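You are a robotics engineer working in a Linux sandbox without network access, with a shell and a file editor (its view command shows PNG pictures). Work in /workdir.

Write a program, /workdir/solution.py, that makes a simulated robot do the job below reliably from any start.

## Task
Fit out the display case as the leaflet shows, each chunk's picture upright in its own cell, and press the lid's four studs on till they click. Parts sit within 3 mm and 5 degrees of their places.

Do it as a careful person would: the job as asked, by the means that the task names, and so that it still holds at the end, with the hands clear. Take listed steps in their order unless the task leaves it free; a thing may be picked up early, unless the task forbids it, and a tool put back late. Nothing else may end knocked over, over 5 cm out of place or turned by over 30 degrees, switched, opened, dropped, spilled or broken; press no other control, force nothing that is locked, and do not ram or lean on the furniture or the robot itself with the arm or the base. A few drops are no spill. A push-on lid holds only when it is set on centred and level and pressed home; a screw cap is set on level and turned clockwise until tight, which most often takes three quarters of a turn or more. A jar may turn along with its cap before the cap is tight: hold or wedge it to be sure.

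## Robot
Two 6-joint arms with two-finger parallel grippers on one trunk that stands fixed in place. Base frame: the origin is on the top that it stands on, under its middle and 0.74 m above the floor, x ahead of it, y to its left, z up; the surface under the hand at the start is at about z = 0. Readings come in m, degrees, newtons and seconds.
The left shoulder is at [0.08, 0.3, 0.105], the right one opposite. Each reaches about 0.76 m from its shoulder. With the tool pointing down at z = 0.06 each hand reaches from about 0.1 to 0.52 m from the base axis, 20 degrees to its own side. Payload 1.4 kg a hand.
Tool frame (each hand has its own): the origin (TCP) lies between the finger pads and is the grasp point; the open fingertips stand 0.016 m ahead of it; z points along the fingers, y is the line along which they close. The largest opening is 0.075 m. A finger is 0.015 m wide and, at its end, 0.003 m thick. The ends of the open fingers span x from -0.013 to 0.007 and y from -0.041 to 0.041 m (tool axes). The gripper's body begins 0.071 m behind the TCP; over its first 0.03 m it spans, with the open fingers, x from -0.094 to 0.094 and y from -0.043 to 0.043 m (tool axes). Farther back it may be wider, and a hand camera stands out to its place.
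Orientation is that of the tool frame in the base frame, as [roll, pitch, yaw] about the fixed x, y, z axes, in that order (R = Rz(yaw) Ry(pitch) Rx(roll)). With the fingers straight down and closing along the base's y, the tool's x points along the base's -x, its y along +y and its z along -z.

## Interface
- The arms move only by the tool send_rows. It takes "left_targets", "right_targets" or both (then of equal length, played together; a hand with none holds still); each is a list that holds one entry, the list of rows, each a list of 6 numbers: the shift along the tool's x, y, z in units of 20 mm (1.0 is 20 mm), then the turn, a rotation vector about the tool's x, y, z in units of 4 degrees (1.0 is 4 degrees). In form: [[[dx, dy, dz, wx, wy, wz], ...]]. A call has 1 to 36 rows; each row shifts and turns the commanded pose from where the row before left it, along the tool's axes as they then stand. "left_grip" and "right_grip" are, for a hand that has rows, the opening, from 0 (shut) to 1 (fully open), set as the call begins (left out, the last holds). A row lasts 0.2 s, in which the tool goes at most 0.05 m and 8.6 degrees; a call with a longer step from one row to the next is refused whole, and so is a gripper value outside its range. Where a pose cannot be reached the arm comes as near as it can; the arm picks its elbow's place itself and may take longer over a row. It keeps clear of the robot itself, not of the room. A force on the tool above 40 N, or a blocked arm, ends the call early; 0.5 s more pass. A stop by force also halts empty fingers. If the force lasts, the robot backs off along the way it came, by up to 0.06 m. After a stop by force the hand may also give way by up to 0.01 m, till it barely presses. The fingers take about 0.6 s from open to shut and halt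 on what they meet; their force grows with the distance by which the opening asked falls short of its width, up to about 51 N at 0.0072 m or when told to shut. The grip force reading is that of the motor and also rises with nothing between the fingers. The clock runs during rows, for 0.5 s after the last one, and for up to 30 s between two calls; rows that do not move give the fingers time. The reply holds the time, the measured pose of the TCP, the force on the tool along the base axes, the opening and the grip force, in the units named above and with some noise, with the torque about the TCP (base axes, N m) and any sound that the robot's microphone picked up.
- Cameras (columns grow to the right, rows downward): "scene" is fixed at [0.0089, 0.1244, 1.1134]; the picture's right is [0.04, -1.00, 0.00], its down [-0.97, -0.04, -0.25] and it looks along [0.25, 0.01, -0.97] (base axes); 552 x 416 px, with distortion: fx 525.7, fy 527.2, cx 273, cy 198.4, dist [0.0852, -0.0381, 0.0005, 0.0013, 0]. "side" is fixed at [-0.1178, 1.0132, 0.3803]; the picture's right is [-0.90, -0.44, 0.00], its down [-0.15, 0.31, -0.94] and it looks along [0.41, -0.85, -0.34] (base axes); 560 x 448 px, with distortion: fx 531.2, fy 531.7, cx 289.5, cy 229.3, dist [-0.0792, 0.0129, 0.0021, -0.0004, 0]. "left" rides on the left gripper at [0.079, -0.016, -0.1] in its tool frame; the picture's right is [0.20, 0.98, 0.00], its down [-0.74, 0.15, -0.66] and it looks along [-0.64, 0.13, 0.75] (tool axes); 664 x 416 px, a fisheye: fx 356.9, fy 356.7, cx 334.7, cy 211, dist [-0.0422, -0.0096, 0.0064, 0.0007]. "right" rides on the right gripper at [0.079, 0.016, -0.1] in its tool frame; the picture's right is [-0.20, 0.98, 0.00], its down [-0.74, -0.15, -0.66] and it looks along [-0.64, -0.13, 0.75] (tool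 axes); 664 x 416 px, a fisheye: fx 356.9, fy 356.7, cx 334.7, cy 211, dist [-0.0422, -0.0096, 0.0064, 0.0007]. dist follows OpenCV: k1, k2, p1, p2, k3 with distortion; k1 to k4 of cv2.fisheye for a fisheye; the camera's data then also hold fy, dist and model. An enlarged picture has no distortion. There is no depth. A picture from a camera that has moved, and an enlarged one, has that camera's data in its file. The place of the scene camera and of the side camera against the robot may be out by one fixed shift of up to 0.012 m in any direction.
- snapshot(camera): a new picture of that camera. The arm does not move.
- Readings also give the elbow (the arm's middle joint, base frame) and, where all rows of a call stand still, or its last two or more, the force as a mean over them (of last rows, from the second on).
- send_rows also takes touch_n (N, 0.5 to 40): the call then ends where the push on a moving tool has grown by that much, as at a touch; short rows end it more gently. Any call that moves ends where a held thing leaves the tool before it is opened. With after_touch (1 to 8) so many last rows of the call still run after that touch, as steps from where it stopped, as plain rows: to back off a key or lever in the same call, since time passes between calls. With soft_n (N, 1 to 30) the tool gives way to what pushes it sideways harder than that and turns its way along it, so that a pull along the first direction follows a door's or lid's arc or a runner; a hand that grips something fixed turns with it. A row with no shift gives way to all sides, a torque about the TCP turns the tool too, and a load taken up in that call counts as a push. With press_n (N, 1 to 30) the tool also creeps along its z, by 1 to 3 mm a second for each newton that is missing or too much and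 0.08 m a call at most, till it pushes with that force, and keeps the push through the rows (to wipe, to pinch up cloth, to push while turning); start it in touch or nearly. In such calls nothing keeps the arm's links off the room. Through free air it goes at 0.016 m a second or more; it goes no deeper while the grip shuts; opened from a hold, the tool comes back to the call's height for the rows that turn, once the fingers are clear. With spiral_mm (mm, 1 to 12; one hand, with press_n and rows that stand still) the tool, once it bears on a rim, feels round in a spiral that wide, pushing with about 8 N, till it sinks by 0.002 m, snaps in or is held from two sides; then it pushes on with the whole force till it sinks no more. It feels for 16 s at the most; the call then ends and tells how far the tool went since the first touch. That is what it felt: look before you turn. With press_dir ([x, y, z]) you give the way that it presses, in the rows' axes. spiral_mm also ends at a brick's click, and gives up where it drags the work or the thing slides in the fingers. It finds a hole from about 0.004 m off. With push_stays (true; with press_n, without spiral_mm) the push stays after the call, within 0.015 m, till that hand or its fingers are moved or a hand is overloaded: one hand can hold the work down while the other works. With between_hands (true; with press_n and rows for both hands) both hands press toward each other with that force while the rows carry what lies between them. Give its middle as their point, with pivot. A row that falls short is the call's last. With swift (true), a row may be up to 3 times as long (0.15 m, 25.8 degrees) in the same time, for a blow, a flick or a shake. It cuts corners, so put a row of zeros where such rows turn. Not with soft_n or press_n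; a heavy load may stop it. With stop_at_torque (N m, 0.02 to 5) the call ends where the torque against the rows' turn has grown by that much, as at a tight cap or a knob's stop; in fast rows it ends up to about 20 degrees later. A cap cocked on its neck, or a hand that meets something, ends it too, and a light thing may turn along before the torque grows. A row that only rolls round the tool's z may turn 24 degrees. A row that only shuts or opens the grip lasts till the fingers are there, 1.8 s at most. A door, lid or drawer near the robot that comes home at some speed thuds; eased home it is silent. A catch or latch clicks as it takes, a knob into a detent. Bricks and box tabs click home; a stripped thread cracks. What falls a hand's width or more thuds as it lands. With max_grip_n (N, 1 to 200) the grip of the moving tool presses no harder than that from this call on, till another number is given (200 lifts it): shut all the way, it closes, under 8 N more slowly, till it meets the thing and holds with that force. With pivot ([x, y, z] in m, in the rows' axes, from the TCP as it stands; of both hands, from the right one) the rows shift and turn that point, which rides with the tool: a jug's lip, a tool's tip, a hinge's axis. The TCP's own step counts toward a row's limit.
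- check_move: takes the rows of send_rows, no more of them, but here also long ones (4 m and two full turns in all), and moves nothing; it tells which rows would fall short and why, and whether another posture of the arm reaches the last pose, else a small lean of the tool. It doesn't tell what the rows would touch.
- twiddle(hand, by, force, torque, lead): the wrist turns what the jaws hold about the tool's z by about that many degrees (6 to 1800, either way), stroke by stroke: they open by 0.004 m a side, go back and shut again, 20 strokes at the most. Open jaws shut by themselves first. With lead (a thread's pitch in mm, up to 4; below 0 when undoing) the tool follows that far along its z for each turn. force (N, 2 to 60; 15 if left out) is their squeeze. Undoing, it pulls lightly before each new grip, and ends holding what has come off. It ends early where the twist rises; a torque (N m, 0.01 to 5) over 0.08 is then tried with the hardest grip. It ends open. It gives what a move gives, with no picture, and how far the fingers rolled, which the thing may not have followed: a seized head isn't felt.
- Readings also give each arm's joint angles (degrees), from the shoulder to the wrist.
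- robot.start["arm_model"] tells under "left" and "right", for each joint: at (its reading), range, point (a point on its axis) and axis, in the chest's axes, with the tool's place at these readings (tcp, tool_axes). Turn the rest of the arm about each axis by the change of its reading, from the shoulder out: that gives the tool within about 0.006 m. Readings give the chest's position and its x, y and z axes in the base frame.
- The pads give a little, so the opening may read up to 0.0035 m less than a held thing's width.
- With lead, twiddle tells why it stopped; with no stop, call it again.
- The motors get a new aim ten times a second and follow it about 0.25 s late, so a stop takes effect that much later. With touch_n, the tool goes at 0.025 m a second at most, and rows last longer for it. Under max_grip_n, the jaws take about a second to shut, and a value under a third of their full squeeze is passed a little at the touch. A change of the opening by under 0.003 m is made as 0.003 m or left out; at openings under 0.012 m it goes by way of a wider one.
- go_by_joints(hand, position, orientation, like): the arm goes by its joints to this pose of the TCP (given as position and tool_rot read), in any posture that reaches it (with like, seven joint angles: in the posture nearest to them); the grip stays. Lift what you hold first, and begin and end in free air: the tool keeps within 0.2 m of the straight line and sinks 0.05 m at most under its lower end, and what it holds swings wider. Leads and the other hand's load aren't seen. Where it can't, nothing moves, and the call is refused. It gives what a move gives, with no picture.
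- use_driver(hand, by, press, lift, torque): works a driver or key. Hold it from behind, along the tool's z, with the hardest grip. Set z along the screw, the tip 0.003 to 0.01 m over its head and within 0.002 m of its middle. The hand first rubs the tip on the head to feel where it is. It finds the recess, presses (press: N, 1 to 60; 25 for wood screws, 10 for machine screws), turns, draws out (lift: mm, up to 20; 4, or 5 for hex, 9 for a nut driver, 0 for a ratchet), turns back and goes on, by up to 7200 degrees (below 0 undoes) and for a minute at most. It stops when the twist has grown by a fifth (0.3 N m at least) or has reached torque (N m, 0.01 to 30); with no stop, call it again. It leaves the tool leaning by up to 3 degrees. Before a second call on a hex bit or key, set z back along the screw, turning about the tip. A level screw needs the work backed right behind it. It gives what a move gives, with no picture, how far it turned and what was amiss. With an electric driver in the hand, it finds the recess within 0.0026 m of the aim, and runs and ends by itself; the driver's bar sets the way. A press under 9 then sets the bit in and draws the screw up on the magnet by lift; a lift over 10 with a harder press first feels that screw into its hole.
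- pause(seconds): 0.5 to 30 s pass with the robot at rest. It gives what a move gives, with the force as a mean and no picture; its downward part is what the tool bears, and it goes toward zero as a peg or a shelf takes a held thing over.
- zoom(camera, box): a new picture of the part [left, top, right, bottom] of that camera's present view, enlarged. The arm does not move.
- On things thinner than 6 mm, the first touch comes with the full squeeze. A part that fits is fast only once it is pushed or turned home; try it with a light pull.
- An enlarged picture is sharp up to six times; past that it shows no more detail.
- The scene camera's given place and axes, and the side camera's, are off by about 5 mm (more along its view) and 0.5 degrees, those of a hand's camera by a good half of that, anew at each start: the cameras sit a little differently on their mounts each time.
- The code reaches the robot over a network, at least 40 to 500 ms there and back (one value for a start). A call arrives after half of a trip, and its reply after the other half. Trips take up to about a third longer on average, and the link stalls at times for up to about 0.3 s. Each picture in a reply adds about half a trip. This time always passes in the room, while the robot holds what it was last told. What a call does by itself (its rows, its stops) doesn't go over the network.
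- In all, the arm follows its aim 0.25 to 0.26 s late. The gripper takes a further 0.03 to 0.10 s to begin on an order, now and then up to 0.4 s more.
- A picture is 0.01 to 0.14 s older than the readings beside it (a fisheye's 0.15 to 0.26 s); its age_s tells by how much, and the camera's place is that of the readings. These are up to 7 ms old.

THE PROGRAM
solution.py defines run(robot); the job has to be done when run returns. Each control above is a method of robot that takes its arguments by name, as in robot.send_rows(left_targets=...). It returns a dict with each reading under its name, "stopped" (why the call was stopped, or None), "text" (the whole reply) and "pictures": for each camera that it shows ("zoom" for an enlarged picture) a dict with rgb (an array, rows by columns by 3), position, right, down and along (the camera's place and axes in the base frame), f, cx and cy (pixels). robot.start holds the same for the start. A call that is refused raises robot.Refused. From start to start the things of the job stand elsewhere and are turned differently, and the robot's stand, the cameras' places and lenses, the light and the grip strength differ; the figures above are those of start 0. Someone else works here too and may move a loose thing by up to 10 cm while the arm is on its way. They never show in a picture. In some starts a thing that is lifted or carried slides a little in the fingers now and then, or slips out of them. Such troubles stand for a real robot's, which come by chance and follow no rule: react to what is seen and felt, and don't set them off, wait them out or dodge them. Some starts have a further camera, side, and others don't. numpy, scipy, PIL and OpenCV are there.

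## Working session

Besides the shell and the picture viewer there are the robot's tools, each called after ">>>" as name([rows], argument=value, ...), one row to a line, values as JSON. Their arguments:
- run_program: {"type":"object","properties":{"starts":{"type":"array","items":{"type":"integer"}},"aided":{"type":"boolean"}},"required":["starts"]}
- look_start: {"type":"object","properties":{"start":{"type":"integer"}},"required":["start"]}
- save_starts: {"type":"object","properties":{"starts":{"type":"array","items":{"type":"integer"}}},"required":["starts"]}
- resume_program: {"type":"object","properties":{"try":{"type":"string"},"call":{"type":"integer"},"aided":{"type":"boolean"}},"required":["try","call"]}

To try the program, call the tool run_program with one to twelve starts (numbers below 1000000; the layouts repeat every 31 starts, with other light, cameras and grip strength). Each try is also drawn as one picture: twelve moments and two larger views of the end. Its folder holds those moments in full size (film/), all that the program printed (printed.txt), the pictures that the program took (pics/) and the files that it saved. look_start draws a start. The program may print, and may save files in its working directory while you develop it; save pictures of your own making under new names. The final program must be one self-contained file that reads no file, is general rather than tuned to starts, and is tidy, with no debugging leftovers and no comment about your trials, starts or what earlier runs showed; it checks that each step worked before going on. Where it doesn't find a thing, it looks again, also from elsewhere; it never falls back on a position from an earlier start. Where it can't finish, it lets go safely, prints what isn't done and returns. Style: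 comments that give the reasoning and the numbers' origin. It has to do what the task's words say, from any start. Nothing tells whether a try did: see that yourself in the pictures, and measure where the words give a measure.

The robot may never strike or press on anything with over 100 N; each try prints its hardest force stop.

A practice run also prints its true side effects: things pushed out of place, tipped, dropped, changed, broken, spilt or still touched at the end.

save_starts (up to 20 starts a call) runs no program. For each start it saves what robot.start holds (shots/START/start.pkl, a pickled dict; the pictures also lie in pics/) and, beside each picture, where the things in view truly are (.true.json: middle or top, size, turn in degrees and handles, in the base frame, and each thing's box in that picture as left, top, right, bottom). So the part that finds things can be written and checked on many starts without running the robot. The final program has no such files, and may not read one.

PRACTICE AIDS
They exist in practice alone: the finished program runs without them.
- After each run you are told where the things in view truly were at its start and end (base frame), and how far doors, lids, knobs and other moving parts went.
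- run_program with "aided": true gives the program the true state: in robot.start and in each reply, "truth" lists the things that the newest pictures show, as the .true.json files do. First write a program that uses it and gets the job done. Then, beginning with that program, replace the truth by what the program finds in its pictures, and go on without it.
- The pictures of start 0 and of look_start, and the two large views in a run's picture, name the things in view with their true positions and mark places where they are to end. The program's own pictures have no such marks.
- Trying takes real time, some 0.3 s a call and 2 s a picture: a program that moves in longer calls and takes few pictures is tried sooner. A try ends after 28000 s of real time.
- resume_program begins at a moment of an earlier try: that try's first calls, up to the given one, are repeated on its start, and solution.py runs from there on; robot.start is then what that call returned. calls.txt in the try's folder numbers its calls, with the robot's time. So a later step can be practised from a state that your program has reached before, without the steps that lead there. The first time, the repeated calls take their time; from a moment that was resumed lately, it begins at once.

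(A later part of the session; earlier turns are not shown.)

```bash
cd /workdir && sed -i '/trace("bar"/d' src/40_models.py; for d in runs/032_*; do sed -i '/^ *[0-9]* *[0-9]* bar /d' $d/log.txt; done; grep -c "heard: pop" runs/02[78]*/log.txt runs/032*/log.txt | grep -v ":0"; grep -oh "heard: .*" runs/02[5-8]*/log.txt runs/032*/log.txt | sort | uniq -c; for s in 1 2; do n=$(grep -n "SETBACK.*stud" runs/032_start$s/log.txt | head -1 | cut -d: -f1); sed -n "$((n-18)),$((n+8))p" runs/032_start$s/log.txt | grep -v "in hand" | cut -c1-190; echo; done; n=$(grep -n "SETBACK#4" runs/032_start6/log.txt | head -1 | cut -d: -f1); sed -n "$((n-9)),$((n+14))p" runs/032_start6/log.txt | cut -c1-200
```

```text
runs/032_start15/log.txt:1
runs/032_start3/log.txt:1
      2 heard: pop
     90 heard: snap
      1 heard: snap stops so far: 1, the hardest at 45 N
      1 heard: thud stopped in row 10 (left hand): the held thing left the tool; the commanded pose is now the measured one
      1 heard: thud stopped in row 5 (left hand): the held thing left the tool; the commanded pose is now the measured one
1331 453   fit#292 pin left 1 share 0.00 n 0 d [0. 0. 0. 0. 0. 0.] sd [1.97 1.87 1.66 0.37 0.43 0.36]
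1331 453   fit#293 stud 2 left 1 share 0.91 n 53 d [ 0.03 -0.01 -0.03  0.24  0.1  -0.97] sd [0.15 0.2  0.38 0.35 0.39 2.16]
1331 453 line up [-0.11 -0.2  12.99 -0.05  0.07 -0.14] 0.22215741385907198
1333 454   send l 4 {} [279.3  28.8  65.6] F [-0.17, 0.35, 0.26] gap 0.0146 
1339 455   send l 7 {'press_n': 3} [279.3  29.6  58.5] F [-0.22, -0.39, 2.38] gap 0.0146 
1339 455 touch [ 0.23  0.12  4.93 -0.22 -0.12 -0.28]
1416 456   send l 7 {'press_n': 8, 'spiral_mm': 6} [281.7  31.8  57.1] F [-1.7, -0.35, 8.62] gap 0.0146  the left tool went since the first touch: [0.0008, 0.0011, -0.0002]
1425 457   send l 7 {'press_n': 1.5} [281.6  31.8  58.2] F [-4.36, -1.49, 3.28] gap 0.0146 
1425 457 sought [ 1.83 -2.62  5.19  1.04  2.09 -0.32]
1435 458   send l 7 {'press_n': 20} [282.   31.9  56.2] F [-6.91, -2.83, 18.12] gap 0.0146 
1443 459   send l 7 {'press_n': 1.5} [282.3  32.2  58. ] F [-4.17, -1.52, 3.49] gap 0.0146 
1444 460   send l 5 {'left_grip': 0.43} [284.6  39.   57.8] F [-0.86, 0.46, 0.23] gap 0.0317 
1446 461   send l 7 {} [285.4  42.7  99.7] F [0.77, -0.83, -0.53] gap 0.0317 
1447 462   fit#294 case left 1 share 0.88 n 285 d [-0.35 -0.56  0.14 -0.05  0.36  0.06] sd [0.13 0.22 0.41 0.3  0.2  0.1 ]
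1447 462   fit#295 stud 2 left 1 share 0.19 n 12 d [-6.49  2.25  2.98  2.9  -1.06  0.08] sd [0.96 1.25 2.11 3.75 3.92 6.06]
1447 462   fit#296 stud 2 left 1 share 0.32 n 21 d [-10.24   4.7   -0.6    0.94   2.84   6.69] sd [ 0.78  2.41  4.39  5.17  3.9  12.93]
1447 462 LEFT stud 2 [ 9.4 -6.1  4.4  0.1  0.3 -0.1] max 9.5 TRUE [ 0.5 -0.3 11.5] yaw -13 tilt 0
1447 462 SETBACK#2 the stud 2 does not sit in its place @ install place check_seated
1448 462 plan stud 2 at [0.28 0.02 0.04] taking 0.00 direct 0.00 right tilt 0 None
1452 463   send l 29 {} [290.3 353.9 155.1] F [-0.27, -0.49, 0.65] gap 0.0317 
1455 464   send r 25 {'right_grip': 0.43} [271.8  34.8 111.6] F [-0.86, -1.57, -0.77] gap 0.0322 
1456 465   fit#297 case right 1 share 0.90 n 630 d [ 1.7   0.64  1.26 -0.16 -0.27  0.73] sd [0.3  0.2  0.33 0.23 0.13 0.1 ]
1456 465   fit#298 stud 2 right 1 share 0.19 n 13 d [-7.73  4.14 -2.48 -2.23  2.42  0.48] sd [0.92 1.26 2.1  3.96 3.28 6.03]
1456 465   fit#299 stud 2 right 1 share 0.78 n 52 d [-9.4   6.44 -3.1  -1.09  0.7  -0.02] sd [0.52 0.56 1.43 1.46 1.49 8.38]
1457 466   send r 5 {} [264.6  23.9  85.8] F [0.95, 1.65, 0.51] gap 0.0322 
1458 467   fit#300 case right 1 share 0.89 n 618 d [ 1.02  0.72  1.81 -0.09 -0.25  0.28] sd [0.32 0.2  0.31 0.21 0.12 0.09]

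1502 469 line up [ 0.61  0.19 12.88  0.03 -0.26 -0.05] 0.6311952483824896
1504 470   send r 4 {} [ 416.2 -309.    64. ] F [-0.68, -0.33, 0.27] gap 0.0148 
1508 471   send r 7 {'press_n': 3} [ 415.5 -309.5   57.3] F [-0.03, -0.51, 1.24] gap 0.0148 
1508 471 touch [0.31 0.7  4.91 0.17 0.36 0.  ]
1575 472   send r 7 {'press_n': 8, 'spiral_mm': 6} [ 416.8 -308.3   53. ] F [-0.78, -2.16, 8.47] gap 0.0148  the right tool went since the first touch: [0.0005, 0.0011, 0.0001]
1583 473   send r 7 {'press_n': 1.5} [ 417.6 -307.3   53.8] F [-3.04, -3.91, 2.95] gap 0.0148 
1583 473 sought [ 2.5  -0.41  0.92  0.21  3.34 -0.5 ]
1590 474   send r 7 {'press_n': 20} [ 417.2 -307.2   50.9] F [-1.93, -5.68, 17.02] gap 0.0148 
1599 475   send r 7 {'press_n': 1.5} [ 418.8 -306.2   53.9] F [-2.39, -3.79, 3.73] gap 0.0148 
1601 476   send r 5 {'right_grip': 0.43} [ 421.2 -298.6   54.2] F [-0.79, -0.34, 0.14] gap 0.0317 
1602 477   send r 7 {} [ 425.2 -291.6  100.3] F [-0.28, -0.13, -0.83] gap 0.0317 
1603 478   fit#315 case right 1 share 0.93 n 504 d [ 2.49 -1.35  0.03 -0.28 -0.12  0.81] sd [0.15 0.36 0.39 0.2  0.18 0.13]
1603 478   fit#316 stud 3 right 1 share 0.63 n 42 d [-9.42  0.26  0.17 -1.24  0.47 -0.12] sd [0.71 0.27 1.65 1.72 3.59 5.3 ]
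1603 478   fit#317 stud 3 right 1 share 0.67 n 45 d [-10.25   0.39  -1.46  -1.48  -0.19   0.29] sd [0.92 0.32 2.1  1.84 4.28 8.84]
1603 478 surprise 5.814817693114623
1603 478 surprise 5.228901450555905
1603 478 surprise 3.983985530112531
1603 478 LEFT stud 3 [ 6.8  0.2  2.1 -0.6 -0.5 -0.3] max 6.0 TRUE [-1.4  1.  11.5] yaw -66 tilt 0
1603 478 SETBACK#3 the stud 3 does not sit in its place @ install place check_seated
1603 478 plan stud 3 at [ 0.44 -0.3   0.04] taking 0.00 direct 0.01 right tilt 1 None
1605 479   send r 4 {'right_grip': 0.43} [ 418.6 -303.9  103.6] F [1.89, -0.01, 0.28] gap 0.0317 
1606 480   fit#318 case right 1 share 0.96 n 531 d [ 3.14 -0.74 -0.82 -0.33 -0.43  0.55] sd [0.14 0.38 0.45 0.22 0.21 0.14]
1606 480   fit#319 stud 3 right 1 share 0.66 n 44 d [-5.35  0.06 -1.17  1.29  0.76 -0.67] sd [0.68 0.23 1.34 1.41 2.03 5.02]
1606 480 surprise 4.425784370481408
1606 480 surprise 3.6218078369669504
1607 481   send r 5 {} [ 418.2 -308.2   80.9] F [0.08, 0.53, 1.02] gap 0.0317 
1608 482   fit#320 case right 1 share 0.91 n 437 d [ 3.05 -0.86 -1.13 -0.1  -0.38  0.36] sd [0.13 0.34 0.38 0.2  0.19 0.13]

1533 457   fit#276 stud 3 left 1 share 0.80 n 52 d [-0.52  0.3  -1.53  0.36  1.07  0.11] sd [0.32 0.22 1.49 1.16 1.71 4.91]
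1533 457 LEFT stud 3 [-0.5  0.7  4.6  0.1  0.1 -0. ] max 4.6 TRUE [ -10.7 -158.7  -30.5] yaw -3 tilt 0
1534 457 plan stud 4 at [-0.    0.37 -0.  ] taking 2.61 direct 3.54 left tilt 30 None
1538 458   send l 17 {'left_grip': 0.43} [-31.7 405.8  91.5] F [0.6, -1.08, -0.16] gap 0.032 
1539 459   fit#277 stud 4 left 1 share 0.73 n 48 d [-1.26  0.07 -0.45  0.05  0.15  2.82] sd [0.13 0.2  1.15 0.3  0.3  7.7 ]
1541 460   send l 8 {} [-12.1 378.5  38.2] F [0.09, 0.58, 0.45] gap 0.032 
1542 461   fit#278 stud 4 left 1 share 1.00 n 66 d [-0.82 -0.13 -0.09 -0.02  0.19  0.11] sd [0.11 0.09 0.82 0.32 0.31 4.99]
1543 462   fit#279 stud 4 left 1 share 0.95 n 85 d [ 0.12  0.09  2.06 -0.11  0.21 -4.11] sd [0.07 0.06 0.5  0.25 0.26 2.89]
1545 463   send l 6 {} [ -5.  376.   27.9] F [-0.7, 2.5, 0.3] gap 0.032 stopped in row 5 (left hand): the force on the tool passed its limit at 45 N (the readings are from after the stop); the command
1545 463 SETBACK#4 the left arm was held up @ install place fetch take move follow
1546 464   send l 10 {} [-22.7 391.2  93.3] F [0.89, -0.8, -0.32] gap 0.032  stops so far: 1, the hardest at 45 N
1547 464 plan stud 4 at [-0.    0.37  0.  ] taking 4.14 direct 5.07 left tilt 30 None
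1550 465   send l 6 {'left_grip': 0.43} [-40.1 392.2  92.5] F [0.96, -0.59, -0.2] gap 0.032  stops so far: 1, the hardest at 45 N
1551 466   fit#280 stud 4 left 1 share 0.97 n 64 d [ 1.34 -0.56 -0.29 -0.09 -0.24  0.43] sd [0.12 0.16 1.02 0.3  0.29 3.67]
1553 467   send l 8 {} [-14.1 379.8  38.6] F [-0.15, -0.4, 0.87] gap 0.032  stops so far: 1, the hardest at 45 N
1554 468   fit#281 stud 4 left 1 share 0.89 n 59 d [ 0.01  0.46 -0.47 -0.14  0.05 -0.34] sd [0.11 0.1  0.85 0.32 0.31 3.62]
1555 469   fit#282 stud 4 left 1 share 0.89 n 80 d [ 0.15  0.53  1.65 -0.14  0.22  4.35] sd [0.07 0.07 0.5  0.27 0.26 2.56]
1556 470   send l 6 {} [ -6.1 373.1  17.3] F [0.51, 0.09, 0.58] gap 0.032  stops so far: 1, the hardest at 45 N
1556 470 at grasp [-0.03  0.48  0.45 -0.09  0.14 -0.15]
1558 471   send l 5 {'left_grip': 0.0} [ -6.2 373.5  17. ] F [0.56, -0.56, 0.0] gap 0.015  stops so far: 1, the hardest at 45 N
1563 472   send l 11 {} [-42.7 397.   89.1] F [1.13, -0.51, -0.45] gap 0.015  stops so far: 1, the hardest at 45 N
1574 473   send l 25 {} [212.   34.7 103.2] F [1.11, -0.17, -0.11] gap 0.015  stops so far: 1, the hardest at 45 N
1575 474   fit#283 case left 1 share 0.87 n 115 d [-1.61 -0.26 -1.07  0.07  1.17 -0.72] sd [0.13 0.51 1.05 0.31 0.2  0.12]
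1577 475   fit#284 pin left 1 share 0.90 n 40 d [ 0.17  1.05  1.42  0.12 -0.25  0.07] sd [0.15 0.13 1.39 0.38 0.36 0.33]
```

```bash
cd /workdir && wc -l src/* && cat build.sh && cat src/90_job.py
```

```text
     9 src/00_head.py
   105 src/10_geom.py
    80 src/20_picture.py
   216 src/30_shapes.py
   269 src/40_models.py
   167 src/45_find.py
    55 src/50_kin.py
    70 src/55_hand.py
    89 src/60_belief.py
   199 src/65_arm.py
   406 src/70_room.py
   219 src/80_parts.py
   704 src/90_job.py
  2588 total
#!/bin/bash
# build.sh final | exp-name
cd /workdir
if [ "$1" = final ]; then cat src/*.py | grep -v '^ *trace(' > ${2:-solution.py}; python -m py_compile ${2:-solution.py}
else cat src/*.py exp/trace.py exp/$1.py > solution.py; python -m py_compile solution.py; fi
# ---------------------------------------------------------------- the job

DETOUR = 2.5        # the cost of putting a part down and taking it anew; a hand tilted by 22 degrees costs 1

# How a divider is threaded in: one end is dipped and rubbed till it finds its slot; pushed to that slot's back, it sets
# the other end right. Key rows: number, shift lengthwise, each end's height over the rim (mm), how widely each is rubbed.
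THREADING = np.array([(0, 0, 6, 6, 0, 0), (4, 2.5, 2, 12, 0, 0), (9, 2.5, -2, 9, 0.3, 0), (15, 2.5, -3, 8, 1, 0),
                      (24, 2.5, -4, 7, 1, 0), (28, 2, -7, 6, 0.3, 0), (35, -3, -7, 6, 0.3, 0), (38, -3.5, -7, 2, 0, 0),
                      (43, -4, -7, -2, 0, 0.3), (49, -4, -7, -3, 0, 1), (58, -4, -7, -4, 0, 1), (64, -1, -8, -8, 0, 0)])


class Job(Room):
    def __init__(self, robot):
        super().__init__(robot)
        self.case = case = Case(self.belief, "case", None)
        self.leaflet, self.rack = Leaflet(self.belief, "leaflet", LEAFLET), Rack(self.belief, "rack", None)
        self.dividers = [LongDivider("long divider", case, pose(FLOOR * UP), self.rack, RACK_SEATS[0])]
        self.dividers += [ShortDivider(f"short divider {k}", case, standing(x * CELL_PITCH, 0, np.pi / 2, FLOOR),
                                       self.rack, RACK_SEATS[k]) for k, x in enumerate((0, -1, 1), 1)]
        self.chunks = [ChunkPart(colour, case, standing((k % 4 - 1.5) * CELL_PITCH, (0.5 - k // 4) * ROW_PITCH, 0, FLOOR))
                       for k, colour in enumerate(CHUNKS)]
        self.lid, self.studs = LidPart("lid", case, pose(RIM * UP)), []
        for k, place in enumerate(PINS, 1):
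            pin = Pin(self.belief, "pin", PIN)
            pin.reset(case, pose(place), spread(0.2 * MM, 0.1 * DEG))
            self.studs.append(Stud(f"stud {k}", pin, pose(LID_THICKNESS * UP)))
        self.parts = self.dividers + self.chunks + [self.lid] + self.studs      # in the leaflet's order
        self.regroup()
        self.things = [self.case, self.leaflet, self.rack] + self.parts
        self.front_known = False

    def regroup(self):
        """A divider that is not being dealt with counts as a part of the rack or case that it stands in."""
        for holder, shape in (self.rack, rack_shape), (self.case, case_shape):
            holder.shape = shape([(d.shape, d.local) for d in self.dividers if d.parent is holder and not d.known])

    # ---- finding things

    def survey(self):
        for arm in self.arms:
            self.calibrate_camera(arm)
        picture = self.overview()
        self.search([thing for thing in self.things if thing not in self.dividers], picture)
        if self.case.known:
            self.read_nameplate(picture)

    def search(self, wanted, picture, area=TABLE):
        """Find these things in a picture and, as long as any is missing, through the hands' cameras."""
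        unseen = from_above(picture, 0, 0.04, np.clip(area, *self.mat))[0].reshape(-1, 3)
        for _ in range(10):
            wanted = [thing for thing in wanted if not self.find(thing, picture, area)]
            if not wanted or not len(unseen):
                break
            picture, shown = self.look_from_elsewhere(unseen)
            if picture is None:
                break
            unseen = unseen[~shown]
        return not wanted

    def read_nameplate(self, picture):
        """Settle which long side is the front, if either shows well: the brass plate is yellower than the wood beside it."""
        picture.T, eye = self.cameras[picture.camera].T, (inverse(self.case.T) @ picture.T)[:3, 3]
        side = np.sign(eye[1])
        x = np.r_[np.arange(-38, 39, 2), np.arange(55, 94, 2), np.arange(-93, -54, 2)]
        points = carry(self.case.T, box(x, [72 * side], (14, 17, 20)))
        uv = picture.pixel(points)
        shows = picture.inside(uv) & ~self.hidden(picture.camera, points, self.solids([self.case], self.arms))
        plate = np.repeat(np.abs(x) < 45, 3)
        if unit(eye - [0, 0.072 * side, 0])[1] * side < 0.3 or min(shows[plate].mean(), shows[~plate].mean()) < 0.3:
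            return
        blue = tint(picture.sample(uv))[:, 1]
        yellower = np.median(blue[shows & ~plate]) - np.median(blue[shows & plate])
        trace("nameplate", picture.camera, side, yellower)
        self.front_known = yellower > 0.25 or abs(yellower) < 0.08
        if self.front_known and (yellower > 0.25) == (side > 0):
            self.case.local = self.case.local @ HALF_TURN
            self.belief.loosen(self.case, np.zeros((6, 6)), [-1, -1, 1, -1, -1, 1])

    def find_front(self):
        points = box(range(-75, 76, 15), (-72, 72), (17,))
        for _ in range(4):
            if self.front_known:
                return
            picture, shown = self.look_from_elsewhere(carry(self.case.T, points), np.outer(np.sign(points[:, 1]), self.case.T[:3, 1]))
            if picture is None:
                break
            if self.track(self.case, picture):
                self.read_nameplate(picture)
                points = points[~shown]
            else:
                self.find_again(self.case)
        if not self.front_known:
            raise Setback("the nameplate was not seen")

    def track(self, thing, picture):
        """Measure a thing where it is expected, or else a good way around there."""
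        slacks = (spread([size, size, 0], [0, 0, size / thing.shape.radius]) for size in (0.3 * MM, 8 * MM))
        return self.measure(thing, picture, *(in_own_axes(thing.T, slack) for slack in slacks))

    def find_again(self, thing):
        """Look for a thing that is not where it was: nearby first, then all over the table."""
        near = thing.surroundings()
        corners = block(near[:, 0], near[:, 1], (0, 0.04))
        for arm in self.arms:
            if not arm.load:
                self.park(arm, np.vstack([circle(share * (0.15 + thing.reach), 0) for share in (0.1, 0.25, 0.4, 0.6, 1)]) + thing.T[:3, 3])
        if not self.search([thing], self.close_up("scene", corners), near) and not self.search([thing], self.sharp_scene()):
            thing.handled = thing in self.parts         # something may have knocked it over
            raise Setback(f"the {thing.name} was not found")

    def sight(self, thing, picture):
        """Measure a thing on the table from the hand. If it has been moved, find it and have the step planned anew."""
        expected = thing.T
        if not self.track(thing, picture) and not self.find(thing, picture, thing.surroundings()):
            self.find_again(thing)
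            raise Setback(f"the {thing.name} was not where it had been")
        self.expect(thing, expected)

    def expect(self, thing, T):
        change = apart(T, thing.T)
        if length(change[:3]) > 0.025 or length(change[3:]) > 25 * DEG:
            raise Setback(f"the {thing.name} was not where it had been")

    # ---- choosing hand and grip

    def rate(self, part, arm, T, rise, gap):
        """For each of these tool poses, the cost of holding the part there and of getting there from above."""
        cost = arm.strain(T) + arm.strain(over(T, rise)) + arm.strain(shifted(T, rise * UP)) / 9
        able = np.flatnonzero(np.isfinite(cost))
        checks = [(T, 0.3 * MM, 3 * MM), (over(T, rise), 3 * MM, 0.02)]
        if isinstance(part.lie, Cornered):      # a little higher, the table no longer counts as the nearest thing
            checks.append((shifted(T, 0.01 * UP), 0, 0.011))
        for poses, least, plenty in checks if len(able) else ():
            room = self.clearance(arm, joints_for(arm.side, poses[able]), gap, without=[part], beside=[])
            cost[able] += np.where(room > least, 2 * np.maximum(1 - room / plenty, 0) ** 2, np.inf)
        return cost

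    def rise_of(self, part):
        return part.depth if part.handled else 0.02 if part.shape.radius > 0.05 else 0.004

    def seat_costs(self, part):
        """For each hand and each grip on the upright part, the cost of bringing it to its seat."""
        lie, costs = part.upright, []
        for arm in self.arms:
            seats = [part.seat] if part in self.studs else part.seats
            each = np.array([self.rate(part, arm, part.site.T @ seat @ lie.grips, part.depth, lie.width[1] + MM) for seat in seats])
            if part in self.studs:      # round, so any grip at the same tilt serves for all
                each = np.tile(each.reshape(len(part.seats), -1), len(part.seats))
            costs.append(each.min(0) + 0.5 * lie.costs)
        return np.array(costs)

    def onward_costs(self, part):
        """For each hand and each grip on a part as it lies, the cost of going on from there."""
        if isinstance(part.lie, Cornered):
            return np.zeros((2, len(part.lie.grips)))
        if isinstance(part.lie, Tipped):
            return np.array([[0 if part.lie.can_roll(grip) else np.inf for grip in part.lie.grips]] * 2)
        seating = self.seat_costs(part)
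        if part.lie is part.upright:
            return seating
        passing = [(taking_over(grip, part.upright.grips) + part.upright.costs).min() for grip in part.lie.grips]
        return passing + np.minimum(seating.min(1, keepdims=True)[::-1], DETOUR)        # the other hand then fits it

    def plan(self, part):
        """The hand, grip and opening to take a part with and, if it cannot well go on from there,
        the pose on the table to bring it to first: from there it is taken anew, by either hand. None if no grip fits."""
        best, least = None, np.inf
        for lie, opening, cost in part.ways_to_take():
            if cost < least:
                taking = np.array([self.rate(part, arm, part.T @ lie.grips, self.rise_of(part), opening) for arm in self.arms]) + lie.costs
                if cost + taking.min() < least:
                    best, least = (lie, opening, taking), cost + taking.min()
        if not best:
            return None
        lie, opening, taking = best
        part.lie = lie
        onward = self.onward_costs(part)
        direct = taking + onward
        relay = direct.min() > taking.min() + DETOUR and self.relay(
            part, (lie.T @ lie.grips, taking), (lie.T @ lie.grips, onward + lie.costs), direct.min() - DETOUR)
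        if not relay and np.isinf(direct.min()):
            raise Setback(f"no hand can bring the {part.name} to its seat")
        k, g, spot = relay or (*np.unravel_index(direct.argmin(), direct.shape), None)
        trace("plan", part.name, "at", part.T[:3, 3], "taking %.2f direct %.2f" % (taking[k, g], direct.min()), self.arms[k].side, "tilt %.0f" % (180 - lean_of(part.T @ lie.grips[g]) / DEG), None if spot is None else spot[:2, 3])
        return self.arms[k], lie.grips[g], opening, spot @ lie.T if relay else None

    def relay(self, part, leaving, retaking, bound=np.inf):
        """The cheapest hand, grip and spot on the mat to leave a part at for taking it anew, if any is under the bound.
        Each of the two is given as tool poses over the spot, and their costs so far for each hand."""
        if np.isinf(leaving[1].min() + retaking[1].min()):
            return None
        spots, crowding = self.free_spots(part)
        rough, best = crowding.copy(), None
        for grips, costs in leaving, retaking:
            useful = costs < costs.min() + 1.0
            rough += np.hstack([arm.strain(spots[:, None] @ grips[some]) + cost[some]
                                for arm, some, cost in zip(self.arms, useful, costs)]).min(1)
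        for count, s in enumerate(np.argsort(rough)[:150]):
            if rough[s] >= bound or (count > 8 and bound < rough[s] + 0.5):
                break
            first, second = (costs + [self.rate(part, arm, spots[s] @ grips, 0.02, part.lie.opening) for arm in self.arms]
                             for grips, costs in (leaving, retaking))
            if first.min() + second.min() + crowding[s] < bound:
                bound, best = first.min() + second.min() + crowding[s], (*np.unravel_index(first.argmin(), first.shape), spots[s])
        return best

    def free_spots(self, part):
        """Poses on the mat where a part could be put down, and a cost for being near other things or far off."""
        turns = range(0, 360, 30) if part not in self.studs else range(0, 360, 45)
        spots = np.array([standing(x, y, yaw * DEG) for x in np.arange(0.15, 0.5, 0.035)
                          for y in np.arange(-0.49, 0.6, 0.035) for yaw in turns])
        way = np.linalg.norm(spots[:, None, :2, 3] - [part.T[:2, 3], self.case.T[:2, 3]], axis=2)
        foot = np.unique((carry(part.lie.T, part.shape.spread_points(1, 0.035)) * [1, 1, 0]).round(6), axis=0) + 2 * MM * UP
        points = foot @ spots[:, :3, :3].transpose(0, 2, 1) + spots[:, None, :3, 3]
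        room = np.minimum(points[..., :2] - self.mat[0], self.mat[1] - points[..., :2]).min((1, 2))
        for shape, T in self.solids([part]):
            near = (room > 0.02) & (np.linalg.norm(spots[:, :3, 3] - carry(T, shape.middle), axis=1) < shape.radius + part.shape.radius + 0.05)
            room[near] = np.minimum(room[near], shape.clearance(T, points[near]).min(1))
        free = room > 0.02
        return spots[free], (np.maximum(1 - room / 0.05, 0) + 0.5 * way.sum(1))[free]

    # ---- taking, handing over and putting down

    def take(self, arm, part, grip, opening):
        lie, rise = part.lie, self.rise_of(part)
        self.travel(arm, joints_for(arm.side, over(part.T @ grip, rise)), opening)
        self.sight_part(arm, part)
        # A second look with the fingertips just above the part leaves only a short way to go blind.
        T = part.T @ grip
        clear = carry(lie.T, part.shape.corners)[:, 2].max() + 8 * MM - ((lie.T @ grip)[2, 3] - 0.016)
        near = shifted(T, min(rise, clear) * UP + max(clear - rise, 0) * T[:3, 2] / T[2, 2])
        arm.move(near)
        self.sight_part(arm, part)
        if part in self.studs:
            self.track(part, self.close_up(arm.side, carry(part.T, STUD.corners)))
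        T = part.T @ grip
        arm.move(shifted(T, min(rise, clear) * UP), T, step=0.008)
        held = self.close_on(arm, part, lie, grip)
        arm.withdraw(rise)
        if not held:
            raise Setback(f"the fingers missed the {part.name}")

    def close_on(self, arm, part, lie, grip):
        """Shut the fingers on a part. If they do not meet it, they open again."""
< truncated lines 265-431 >
...te.T) @ part.T, part.shape.corners) - carry(seat, part.shape.corners)

    def see_both(self, arm):
        """Measure the case and the held part. A stud has but a millimetre to spare, so it and its pin are enlarged."""
        part, picture = arm.load, self.picture(arm.side)
        self.sight(self.case, picture)
        if part in self.studs:
            picture = self.close_up(arm.side, np.vstack([carry(T, STUD.corners) for T in (part.T, part.site.T)]))
            self.measure(part.site, picture, spread([MM, MM, 0], 0))
        self.see_load(arm, picture)

    def line_up(self, arm, seat, height, tolerance):
        """Hold the part that high over its seat, looking and correcting until it is within the tolerance."""
        part = arm.load
        for attempt in range(6):
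            arm.settle(self.tool_at(part, seat, height))
            self.see_both(arm)
            off = self.off_seat(part, seat)
            trace("line up", as_six(inverse(seat) @ inverse(part.site.T) @ part.T) / U_, np.abs(off[:, :2]).max() / MM)
            if np.abs(off[:, :2]).max() < tolerance + attempt * 0.25 * MM:
                return
        raise Setback(f"the {part.name} could not be lined up")

    def bring(self, arm):
        """Carry the held part to over the handiest of its seats."""
        part, costs = arm.load, []
        for seat in part.seats:
            T = np.array([self.tool_at(part, seat), over(self.tool_at(part, seat), part.depth)])
            costs.append(arm.strain(T).sum())
            if np.isfinite(costs[-1]):
                room = self.clearance(arm, joints_for(arm.side, T), arm.gap + 4 * MM, without=[part], beside=[])
                costs[-1] += 2 * (np.maximum(1 - room / [3 * MM, 0.02], 0) ** 2).sum()
        for k in np.argsort(costs):
            T = self.tool_at(part, part.seats[k])
            if costs[k] < 16 and self.may_go(arm, T, over(T, part.depth)):
                self.travel(arm, joints_for(arm.side, over(T, part.depth)))
                self.see_both(arm)
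                return part.seats[k]
        raise Setback(f"the {part.name} cannot be fitted as it is held")

    def press(self, arm, force, commands=(), **options):
        down = unit((inverse(arm.command) @ arm.commands_near([shifted(arm.T, -5 * MM * UP)])[0])[:3, 3])
        arm.send([*commands] + [arm.command] * (3 if commands else 7), press_n=force, press_dir=down.tolist(), **options)
        if force > 6:       # or else the joints would stay wound up, and spring when the fingers open
            self.press(arm, 1.5)

    def wiggle(self, arm, size, rows, sink=0.0):
        """Commands that rub the held part's ends to and fro, each at its own pace, so that each passes over
        its slot or pin. The joints' friction swallows up to 2 mm of each stroke."""
        part, poses = arm.load, []
        for k in range(1, rows + 1):
            one, other, lengthwise = size * min((k + 3) / 16, 1, (rows - k) / 4) * np.sin(np.array([1.57, 1.1, 0.45]) * k)
            change = standing(lengthwise, (one + other) / 2, (one - other) / (2 * part.shape.high[0]), -sink * (k / rows) ** 0.6)
            poses.append(part.T @ change @ inverse(part.local))
        self.case.loosen([MM, MM, 0], [0, 0, 0.3 * DEG])
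        return arm.commands_near(poses)

    def threading(self, arm, seat, size):
        """Commands that lead a divider into its slots, the end nearer to the hand first."""
        part, poses = arm.load, []
        end, span = -np.sign(inverse(part.local)[0, 3]), 2 * part.shape.high[0]
        for k in range(1, int(THREADING[-1, 0]) + 1):
            along, *heights = (np.interp(k, THREADING[:, 0], keys) * MM for keys in THREADING.T[1:4])
            swings = [np.interp(k, THREADING[:, 0], keys) * size * np.sin(1.25 * k) for keys in THREADING.T[4:]]
            T = standing(end * along, np.mean(swings), end * (swings[1] - swings[0]) / span, DIVIDER_HEIGHT + np.mean(heights))
            poses.append(self.tool_at(part, seat @ T @ pose(R=about(1, end * (heights[0] - heights[1]) / span))))
        self.case.loosen([MM, MM, 0], [0, 0, 0.3 * DEG])
        return arm.commands_near(poses)

    def let_go(self, arm):
        part = arm.load
        arm.grip(arm.gap + 6 * MM if part in self.dividers + self.chunks else part.lie.opening)
        arm.load = None
        part.ride_on(part.site)
        part.loosen(MM, MM / part.shape.radius)
        if part in self.chunks:
            part.assume(self.case, part.seat, [0.1, 0.1, 0.1 * MM], [0.1 * DEG, 0.1 * DEG, 1.0])
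        arm.withdraw(part.depth)

    def height_over(self, part, seat):
        return self.off_seat(part, seat)[:, 2].mean()

    def slot_in(self, arm, seat, depth):
        """For a divider, which goes that deep into its slots with half a millimetre to spare, and for the lid, which
        goes over its pins. The first stretch is slow: an end that ran ahead would tip the part and jam it."""
        part = arm.load
        for size in np.array([1.5, 2, 2.5, 3.5]) * MM:
            self.line_up(arm, seat, depth + 6 * MM, 1.2 * MM)
            if part in self.dividers:
                arm.send(self.threading(arm, seat, size + 1.5 * MM))
            else:
                arm.move(self.tool_at(part, seat, depth + 2 * MM), free=False)
                arm.send(self.wiggle(arm, size, 36, sink=8 * MM))
            trace("shallow", as_six(inverse(seat) @ inverse(self.case.T) @ part.T) / U_)
            self.press(arm, 4, self.wiggle(arm, 1.5 * MM, 18))
            self.see_both(arm)
            trace("after wiggle", as_six(inverse(seat) @ inverse(self.case.T) @ part.T) / U_)
            if self.height_over(part, seat) < 0.29 * depth:         # with one end stuck on top, it would be half
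                return self.press(arm, 12)
            self.level(arm, seat @ pose((0, 6 * MM, depth)))
        raise Setback(f"the {part.name} did not go down into its seat")

    def level(self, arm, rest):
        """Press a part that may have tipped in the fingers down just beside its seat, where it comes to lie level."""
        part = arm.load
        sunk = max(-self.height_over(part, rest), 0) + 5 * MM
        arm.move(shifted(arm.T, 2 * sunk * UP), self.tool_at(part, rest, sunk), step=0.008)
        self.press(arm, 6, [arm.command] * 12)
        part.loosen([MM, 0, 2 * MM], [0, 6 * DEG, 0])
        trace("level", as_six(inverse(rest) @ inverse(self.case.T) @ part.T) / U_)
        part.assume(part.site, rest, [0.1, 0.1, 0.3 * MM], [1.0, 0.1 * DEG, 1.0])
        arm.move(shifted(arm.T, 6 * MM * UP))

    def set_in(self, arm, seat):
        """Lower a chunk into its cell. If it drifts as it touches down, aim off by that and try again."""
        part, drift = arm.load, np.zeros(3)
        arm.move(self.tool_at(part, seat, part.depth))
        self.see_both(arm)
        arm.move(self.tool_at(part, seat, part.depth), self.tool_at(part, seat, 6 * MM))
        for _ in range(3):
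            self.line_up(arm, shifted(seat, -drift), 2.5 * MM, 1 * MM)
            self.press(arm, 2)
            if abs(self.height_over(part, seat)) > 6 * MM:
                break
            part.loosen([0, 0, MM], 0)          # the floor tells its height better than the size of its picture does
            part.assume(self.case, seat, [0.1, 0.1, 0.2 * MM], 1.0)
            self.see_both(arm)
            off = self.off_seat(part, seat) * [1, 1, 0]
            trace("down", as_six(inverse(seat) @ inverse(part.site.T) @ part.T) / U_)
            if np.abs(off).max() < 1.3 * MM:
                return
            drift += 0.6 * off.mean(0)
        if np.abs(self.off_seat(part, seat)).max() > 3 * MM:
            raise Setback(f"the {part.name} did not come down on its place")

    def click_on(self, arm, seat):
        """On top of its pin a stud stands 8.5 mm over its seat; slipped over it, 3.5 mm. Either is known to about 2 mm."""
        stud, clicks = arm.load, arm.clicks
        for _ in range(3):
            arm.move(self.tool_at(stud, seat, 0.028))       # from this high, all of the pin shows
            self.see_both(arm)
            self.line_up(arm, seat, 0.013, 0.5 * MM)
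            arm.move(self.tool_at(stud, seat, 0.010), free=False)
            self.press(arm, 3)
            trace("touch", as_six(inverse(seat) @ inverse(stud.site.T) @ stud.T) / U_)
            if self.height_over(stud, seat) > 4.5 * MM:
                self.press(arm, 8, spiral_mm=6)         # the soft joints swallow half of that
                self.case.loosen([2 * MM, 2 * MM, 0], [0, 0, 0.6 * DEG])
            trace("sought", as_six(inverse(seat) @ inverse(stud.site.T) @ stud.T) / U_)
            if self.height_over(stud, seat) < 6 * MM or arm.clicks > clicks:
                self.press(arm, 20)         # pushed much harder, it slides in the fingers
                stud.clicked = arm.clicks > clicks
                return
            arm.move(shifted(arm.T, 0.012 * UP))
        raise Setback(f"the {stud.name} did not go over its pin")

    def press_home(self, stud):
        """Press a stud that needs more than a grip can give with the shut fingertips, as upright as may be."""
        tools = stud.site.T @ stud.seat @ stud.lie.grips
        costs = np.array([self.rate(stud, arm, tools, stud.depth, 0) + 3 * stud.lie.costs for arm in self.arms])
        k, g = np.unravel_index(costs.argmin(), costs.shape)
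        if np.isinf(costs[k, g]):
            raise Setback(f"no hand can press the {stud.name}")
        arm, R = self.arms[k], tools[g, :3, :3]
        tip, clicks = np.array([np.clip(0.75 - 60 * R[2, 0], -4, 5), 0, 15.5]) * MM, arm.clicks      # their lowest point

        def tool(height):
            return pose(carry(stud.site.T @ stud.seat, (0.016 + height) * UP) - R @ tip, R)

        self.travel(arm, joints_for(arm.side, tool(0.03)), 0)
        self.sight_part(arm, stud)
        for _ in range(2):
            arm.settle(tool(9 * MM))
            self.sight(self.case, self.picture(arm.side))
        self.press(arm, 4)
        trace("thumb", apart(tool(0), arm.T) / U_)
        for leeway in 4 * MM, 7 * MM:
            if arm.clicks == clicks and length(apart(tool(2 * MM), arm.T)[:3]) < leeway:
                self.press(arm, 30)
        stud.clicked = arm.clicks > clicks
        arm.move(shifted(arm.T, 0.03 * UP))
        if not stud.clicked:
            raise Setback(f"the {stud.name} did not click")

    def check_seated(self, arm, part, seat):
        picture = self.picture(arm.side)
        self.sight(self.case, picture)
        # The hand has felt all but a chunk go home, so a poor view of them is no cause for doubt.
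        seen = self.track(part, picture) or part not in self.chunks
        trace("left", self, part, seat)
        if not part.clicked and (not seen or (np.abs(self.off_seat(part, seat)) > part.tolerance).any()):
            raise Setback(f"the {part.name} does not sit in its place")

    def place(self, part):
        if part in self.dividers and part.parent is self.rack:
            part.known = True
            self.regroup()
        arm = self.fetch(part)
        seat = self.bring(arm)
        if part in self.chunks:
            self.set_in(arm, seat)
        elif part in self.studs:
            self.click_on(arm, seat)
        else:
            self.slot_in(arm, seat, PIN_TOP - RIM if part is self.lid else DIVIDER_HEIGHT)
        self.let_go(arm)
        if part is not self.lid:            # whose clear sheet does not show against the case
            self.check_seated(arm, part, seat)
        part.fitted = True
        if part not in self.chunks:         # its seat holds it more exactly than it can be seen
            part.reset(part.site, seat, spread([0.3 * MM, 0.3 * MM, 2 * MM if part in self.studs else 0], 0.2 * DEG))
        if part in self.dividers:
            part.known = False
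            self.regroup()

    def inspect_chunks(self):
        """Before the lid goes on, look the chunks over; one that has strayed from its place is to be set anew."""
        unseen = list(self.chunks)
        for _ in range(3):
            picture, shown = self.look_from_elsewhere(np.array([carry(chunk.T, CHUNK_HEIGHT * UP) for chunk in unseen]))
            if picture is None:
                return
            self.sight(self.case, picture)
            for chunk in list(itertools.compress(unseen, shown)):
                if self.track(chunk, picture):
                    unseen.remove(chunk)
                    off = apart(chunk.seat, chunk.local)
                    trace("inspected", chunk.name, off / U_)
                    chunk.fitted = length(off[:2]) < 2.7 * MM and abs(off[5]) < 4.5 * DEG
            if not unseen:
                return

    def install(self, part):
        if not part.fitted and not part.clicked:
            self.place(part)
        if part in self.studs and not part.clicked:
            self.press_home(part)

    # ---- getting over setbacks

    def back_off(self):
        """Raise the hands, and note if one has lost what it held."""
        for arm in self.arms:
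            if arm.has_lost_load():
                arm.load.rest_at(standing(*arm.load.T[:2, 3]), 0.1, 1.0, arm.load.upright)
                arm.load.known, arm.load = False, None
            if arm.T[2, 3] < CARRY_HEIGHT - 0.02:
                with contextlib.suppress(Setback):
                    arm.withdraw(0.03)

    def persist(self, step, *args):
        """Try a step again after each setback; after every second one, with the part gripped anew."""
        for attempt in range(16):
            try:
                if attempt:
                    self.back_off()
                for arm in self.arms:
                    if arm.load and attempt % 2 == 0:
                        self.set_aside(arm)
                return step(*args)
            except (Setback, self.robot.Refused) as setback:
                reason = str(setback)
                trace("setback", reason, self)
        raise Setback(reason)

    def work(self):
        self.persist(self.survey)
        self.persist(self.find_front)
        for part in self.parts:
            if part is self.lid:
                self.persist(self.inspect_chunks)
                for chunk in self.chunks:
                    self.persist(self.install, chunk)
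            self.persist(self.install, part)

    def finish(self):
        """Let go of anything still held, fold the arms away, and tell what is left to do."""
        for arm in self.arms:
            with contextlib.suppress(Setback):
                self.persist(self.park, arm)
        return [part.name for part in self.parts if not (part.clicked if part in self.studs else part.fitted)]


def run(robot):
    job = Job(robot)
    try:
        job.work()
    except Setback as setback:
        print(f"Giving up: {setback}.")
        job.back_off()
    undone = job.finish()
    print("Not fitted: " + ", ".join(undone) if undone else "The display case is fitted out and its studs have clicked.")
```

```bash
cd /workdir && sed -n 262,434p src/90_job.py
```

```text
        if part.parent is not self.belief:
            self.sight(self.rack if part.parent is self.rack else self.case, picture)
        self.sight(part, picture)
        if part.in_doubt:       # from afar, the ways in which a part may lie look much alike
            T = part.T
            if part in self.studs:
                picture = self.close_up(arm.side, carry(T, STUD.spread_points(1.8)))
            self.choose(part, [(picture, *guess) for guess in [(T, part.lie, DEG), *part.lies_at(T @ inverse(part.lie.T))]])
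            part.in_doubt = False
            self.expect(part, T)

    def see_load(self, arm, picture):
        """Measure how the part lies in the hand, where it may have slid. Where the fingers hide it, their gap must do."""
        part = arm.load
        if arm.has_lost_load():
            raise Setback(f"the {part.name} has slipped from the hand")
        own = adjoint(inverse(part.local))
        self.measure(part, picture, *(own @ spread(np.array([size, 0.1, size]) * MM, np.array([0.1, 1.2 * size, 0.1]) * DEG) @ own.T
                                      for size in (0.5, 4)))
        trace("in hand", part.name, as_six(part.local) / U_)

    def put_down(self, arm, rest):
        part = arm.load
        self.travel(arm, joints_for(arm.side, over(rest @ inverse(part.local), 0.02)))
        self.see_load(arm, self.picture(arm.side))
        T = rest @ inverse(part.local)
        arm.move(shifted(T, 0.02 * UP), shifted(T, 3 * MM * UP), step=0.008, free=False)
        self.press(arm, 2)
        arm.grip(part.lie.opening)
        arm.load, off = None, apart(rest, part.T) * [1, 1, 0, 0, 0, 1]
        part.rest_at(advanced(rest, off), 2 * MM, 2 * MM / part.shape.radius)
        part.known = part.lie is part.upright
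        arm.withdraw(0.02)

    def set_aside(self, arm):
        """Put down what a hand holds where it can best go on to its seat; a tipped part is rolled over, if it can be."""
        part, grip = arm.load, inverse(arm.load.local)
        only_this = np.array([[0 if one is arm else np.inf] for one in self.arms])
        retaking = part.upright.grips, np.minimum(self.seat_costs(part), 20) + part.upright.costs
        rests = [part.lie.rolled(grip)] * 3 if isinstance(part.lie, Tipped) else []
        for rest in rests + [part.lie.T] * 3:
            jutting = max(MM - carry(rest @ grip, finger_corners(part.lie.opening, 1)[0])[:, 2].min(), 0)
            relay = self.relay(part, (shifted(rest @ grip, (jutting + MM) * UP)[None], only_this), retaking)
            if relay and self.may_go(arm, relay[2] @ rest @ grip):
                return self.put_down(arm, relay[2] @ rest)
        raise Setback(f"there is no spot to put the {part.name} on")

    def drag_clear(self, part):
        """Draw a part that lies too close to something for any grip into the open, under the shut fingertips."""
        lie, height = part.lie, carry(part.lie.T, part.shape.corners)[:, 2].max() * UP
        costs = np.array([self.rate(part, arm, shifted(part.T, height) @ lie.grips, 0.03, 0) + 3 * lie.costs for arm in self.arms])
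        k, g = np.unravel_index(costs.argmin(), costs.shape)
        if np.isinf(costs[k, g]):
            part.known = False
            raise Setback(f"no hand can reach the {part.name}")
        arm, in_doubt = self.arms[k], part.in_doubt
        self.travel(arm, joints_for(arm.side, over(shifted(part.T, height) @ lie.grips[g], 0.03)), lie.opening)
        self.sight_part(arm, part)
        if in_doubt:            # seen from close by, it may turn out to have room after all
            return
        ways = np.vstack([circle(far * MM, 0, 16) for far in (5, 10, 15, 22, 30)])
        points = carry(part.T, part.shape.spread_points(1)) + ways[:, None] + 0.014 * UP
        room = np.min([np.minimum(shape.clearance(T, points), 0.02) for shape, T in self.solids([part])], 0)
        way = ways[np.argmin(((0.02 - room) ** 2).mean(1))]
        T = shifted(part.T, height) @ lie.grips[g]
        arm.move(shifted(T, 0.03 * UP), shifted(T, 4 * MM * UP), step=0.008, gap=0)
        self.press(arm, 2)
        self.press(arm, 2, arm.commands_near([shifted(arm.T, share * way) for share in np.linspace(0.1, 1.1, 12)]))
        trace("dragged", way / MM, apart(T, arm.T) / U_)
        part.rest_at(shifted(part.T, way), 0.01, 0.2)
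        part.known = False
        arm.withdraw(0.03)

    def meeting(self, giver):
        """A pose in the air to hold a part out in, and the grip with which the other hand is to take it there."""
        part, taker, back = giver.load, self.other(giver), pose(-0.08 * UP)
        draws = np.random.default_rng(0).uniform([0.18, -0.15, 0.13, -np.pi, -0.9, -1.5], [0.48, 0.15, 0.3, np.pi, 0.9, 1.5], (20000, 6))
        poses = np.tile(np.eye(4), (len(draws), 1, 1))
        poses[:, :3, 3], poses[:, :3, :3] = draws[:, :3], about(2, draws[:, 3]) @ about(1, draws[:, 4]) @ about(0, draws[:, 5])

        def cost(arm, T):       # a camera that looks down sees the part against the mat
            return arm.strain(T) + arm.strain(T @ back) + 2 * (T @ arm.camera.local)[..., 2, 2]

        giving = cost(giver, poses @ inverse(part.local)) + 3 * draws[:, 2]
        poses, giving, grips = poses[np.argsort(giving)[:2000]], np.sort(giving)[:2000], part.upright.grips
        seating = np.minimum(self.seat_costs(part)[self.arms.index(taker)], 2 * DETOUR) + part.upright.costs
        costs = giving[:, None] + cost(taker, poses[:, None] @ grips) + seating + taking_over(inverse(part.local), grips)
        for index in np.argsort(costs, None)[:min(600, np.isfinite(costs).sum())]:
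            T, grip = poses[index // len(grips)], grips[index % len(grips)]
            gives, takes = joints_for(giver.side, T @ inverse(part.local)), joints_for(taker.side, T @ grip @ [np.eye(4), back])
            if (self.clearance(taker, takes, part.upright.opening, without=[part], beside=giver.solids(gives)) > [0.007, 0.02]).all():
                if self.clearance(giver, gives[None], giver.gap, (part, part.local), beside=[])[0] > 0.025:
                    trace("meeting", costs.ravel()[index], as_six(T) / U_, gives / DEG, takes[0] / DEG)
                    return gives, takes[1], grip
        raise Setback(f"the hands cannot meet to pass the {part.name}")

    def hand_over(self, giver):
        """Pass a divider that is held by its edges to the other hand, which takes it by its faces."""
        part, taker = giver.load, self.other(giver)
        gives, waits, grip = self.meeting(giver)
        self.travel(giver, gives)
        self.see_load(giver, self.picture(giver.side))
        self.travel(taker, waits, 0.03)
        try:
            for back in 0.06, 0.035, 0:
                if not self.measure(part, self.picture(taker.side), spread(0.5 * MM, 0.5 * DEG), spread(3 * MM, 3 * DEG)):
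                    giver.shunned.append(gives)
                    raise Setback(f"the {taker.side} hand did not see the {part.name}")
                taker.move(part.T @ grip @ pose(-max(back, 0.03) * UP), part.T @ grip @ pose(-back * UP), step=0.008)
            if not self.close_on(taker, part, part.upright, grip):
                raise Setback(f"the fingers missed the {part.name}")
            giver.load = None
            giver.grip(part.flat.opening)
        finally:
            free = taker if giver.load else giver
            free.move(free.T @ pose(-0.07 * UP))
        return taker

    def fetch(self, part):
        """Get a part into a hand that can bring it to its seat."""
        for _ in range(24):
            arm = self.hand_of(part)
            if arm in self.arms and part.lie is part.upright:
                return arm
            if arm in self.arms and part in self.dividers:
                return self.hand_over(arm)
            if arm in self.arms:
                self.set_aside(arm)
            if not part.known:
                self.find_again(part)
            plan = self.plan(part)
            if not plan:
                self.drag_clear(part)
                continue
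            arm, grip, opening, rest = plan
            T = np.array([at @ grip for at in (part.T, rest) if at is not None])
            if self.may_go(arm, *T, *over(T, self.rise_of(part))):
                self.take(arm, part, grip, opening)
                if rest is not None:
                    self.put_down(arm, rest)
        raise Setback(f"no grip on the {part.name} served")

    # ---- fitting

    def tool_at(self, part, seat, height=0.0):
        return part.site.T @ shifted(seat, height * UP) @ inverse(part.local)

    def off_seat(self, part, seat):
        """How far each corner of a part is from its place (n x 3, in the case's axes)."""
        return carry(inverse(part.site.T) @ part.T, part.shape.corners) - carry(seat, part.shape.corners)

    def see_both(self, arm):
        """Measure the case and the held part. A stud has but a millimetre to spare, so it and its pin are enlarged."""
        part, picture = arm.load, self.picture(arm.side)
        self.sight(self.case, picture)
        if part in self.studs:
            picture = self.close_up(arm.side, np.vstack([carry(T, STUD.corners) for T in (part.T, part.site.T)]))
            self.measure(part.site, picture, spread([MM, MM, 0], 0))
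        self.see_load(arm, picture)

    def line_up(self, arm, seat, height, tolerance):
        """Hold the part that high over its seat, looking and correcting until it is within the tolerance."""
        part = arm.load
        for attempt in range(6):
            arm.settle(self.tool_at(part, seat, height))
            self.see_both(arm)
            off = self.off_seat(part, seat)
            trace("line up", as_six(inverse(seat) @ inverse(part.site.T) @ part.T) / U_, np.abs(off[:, :2]).max() / MM)
            if np.abs(off[:, :2]).max() < tolerance + attempt * 0.25 * MM:
                return
        raise Setback(f"the {part.name} could not be lined up")

    def bring(self, arm):
```

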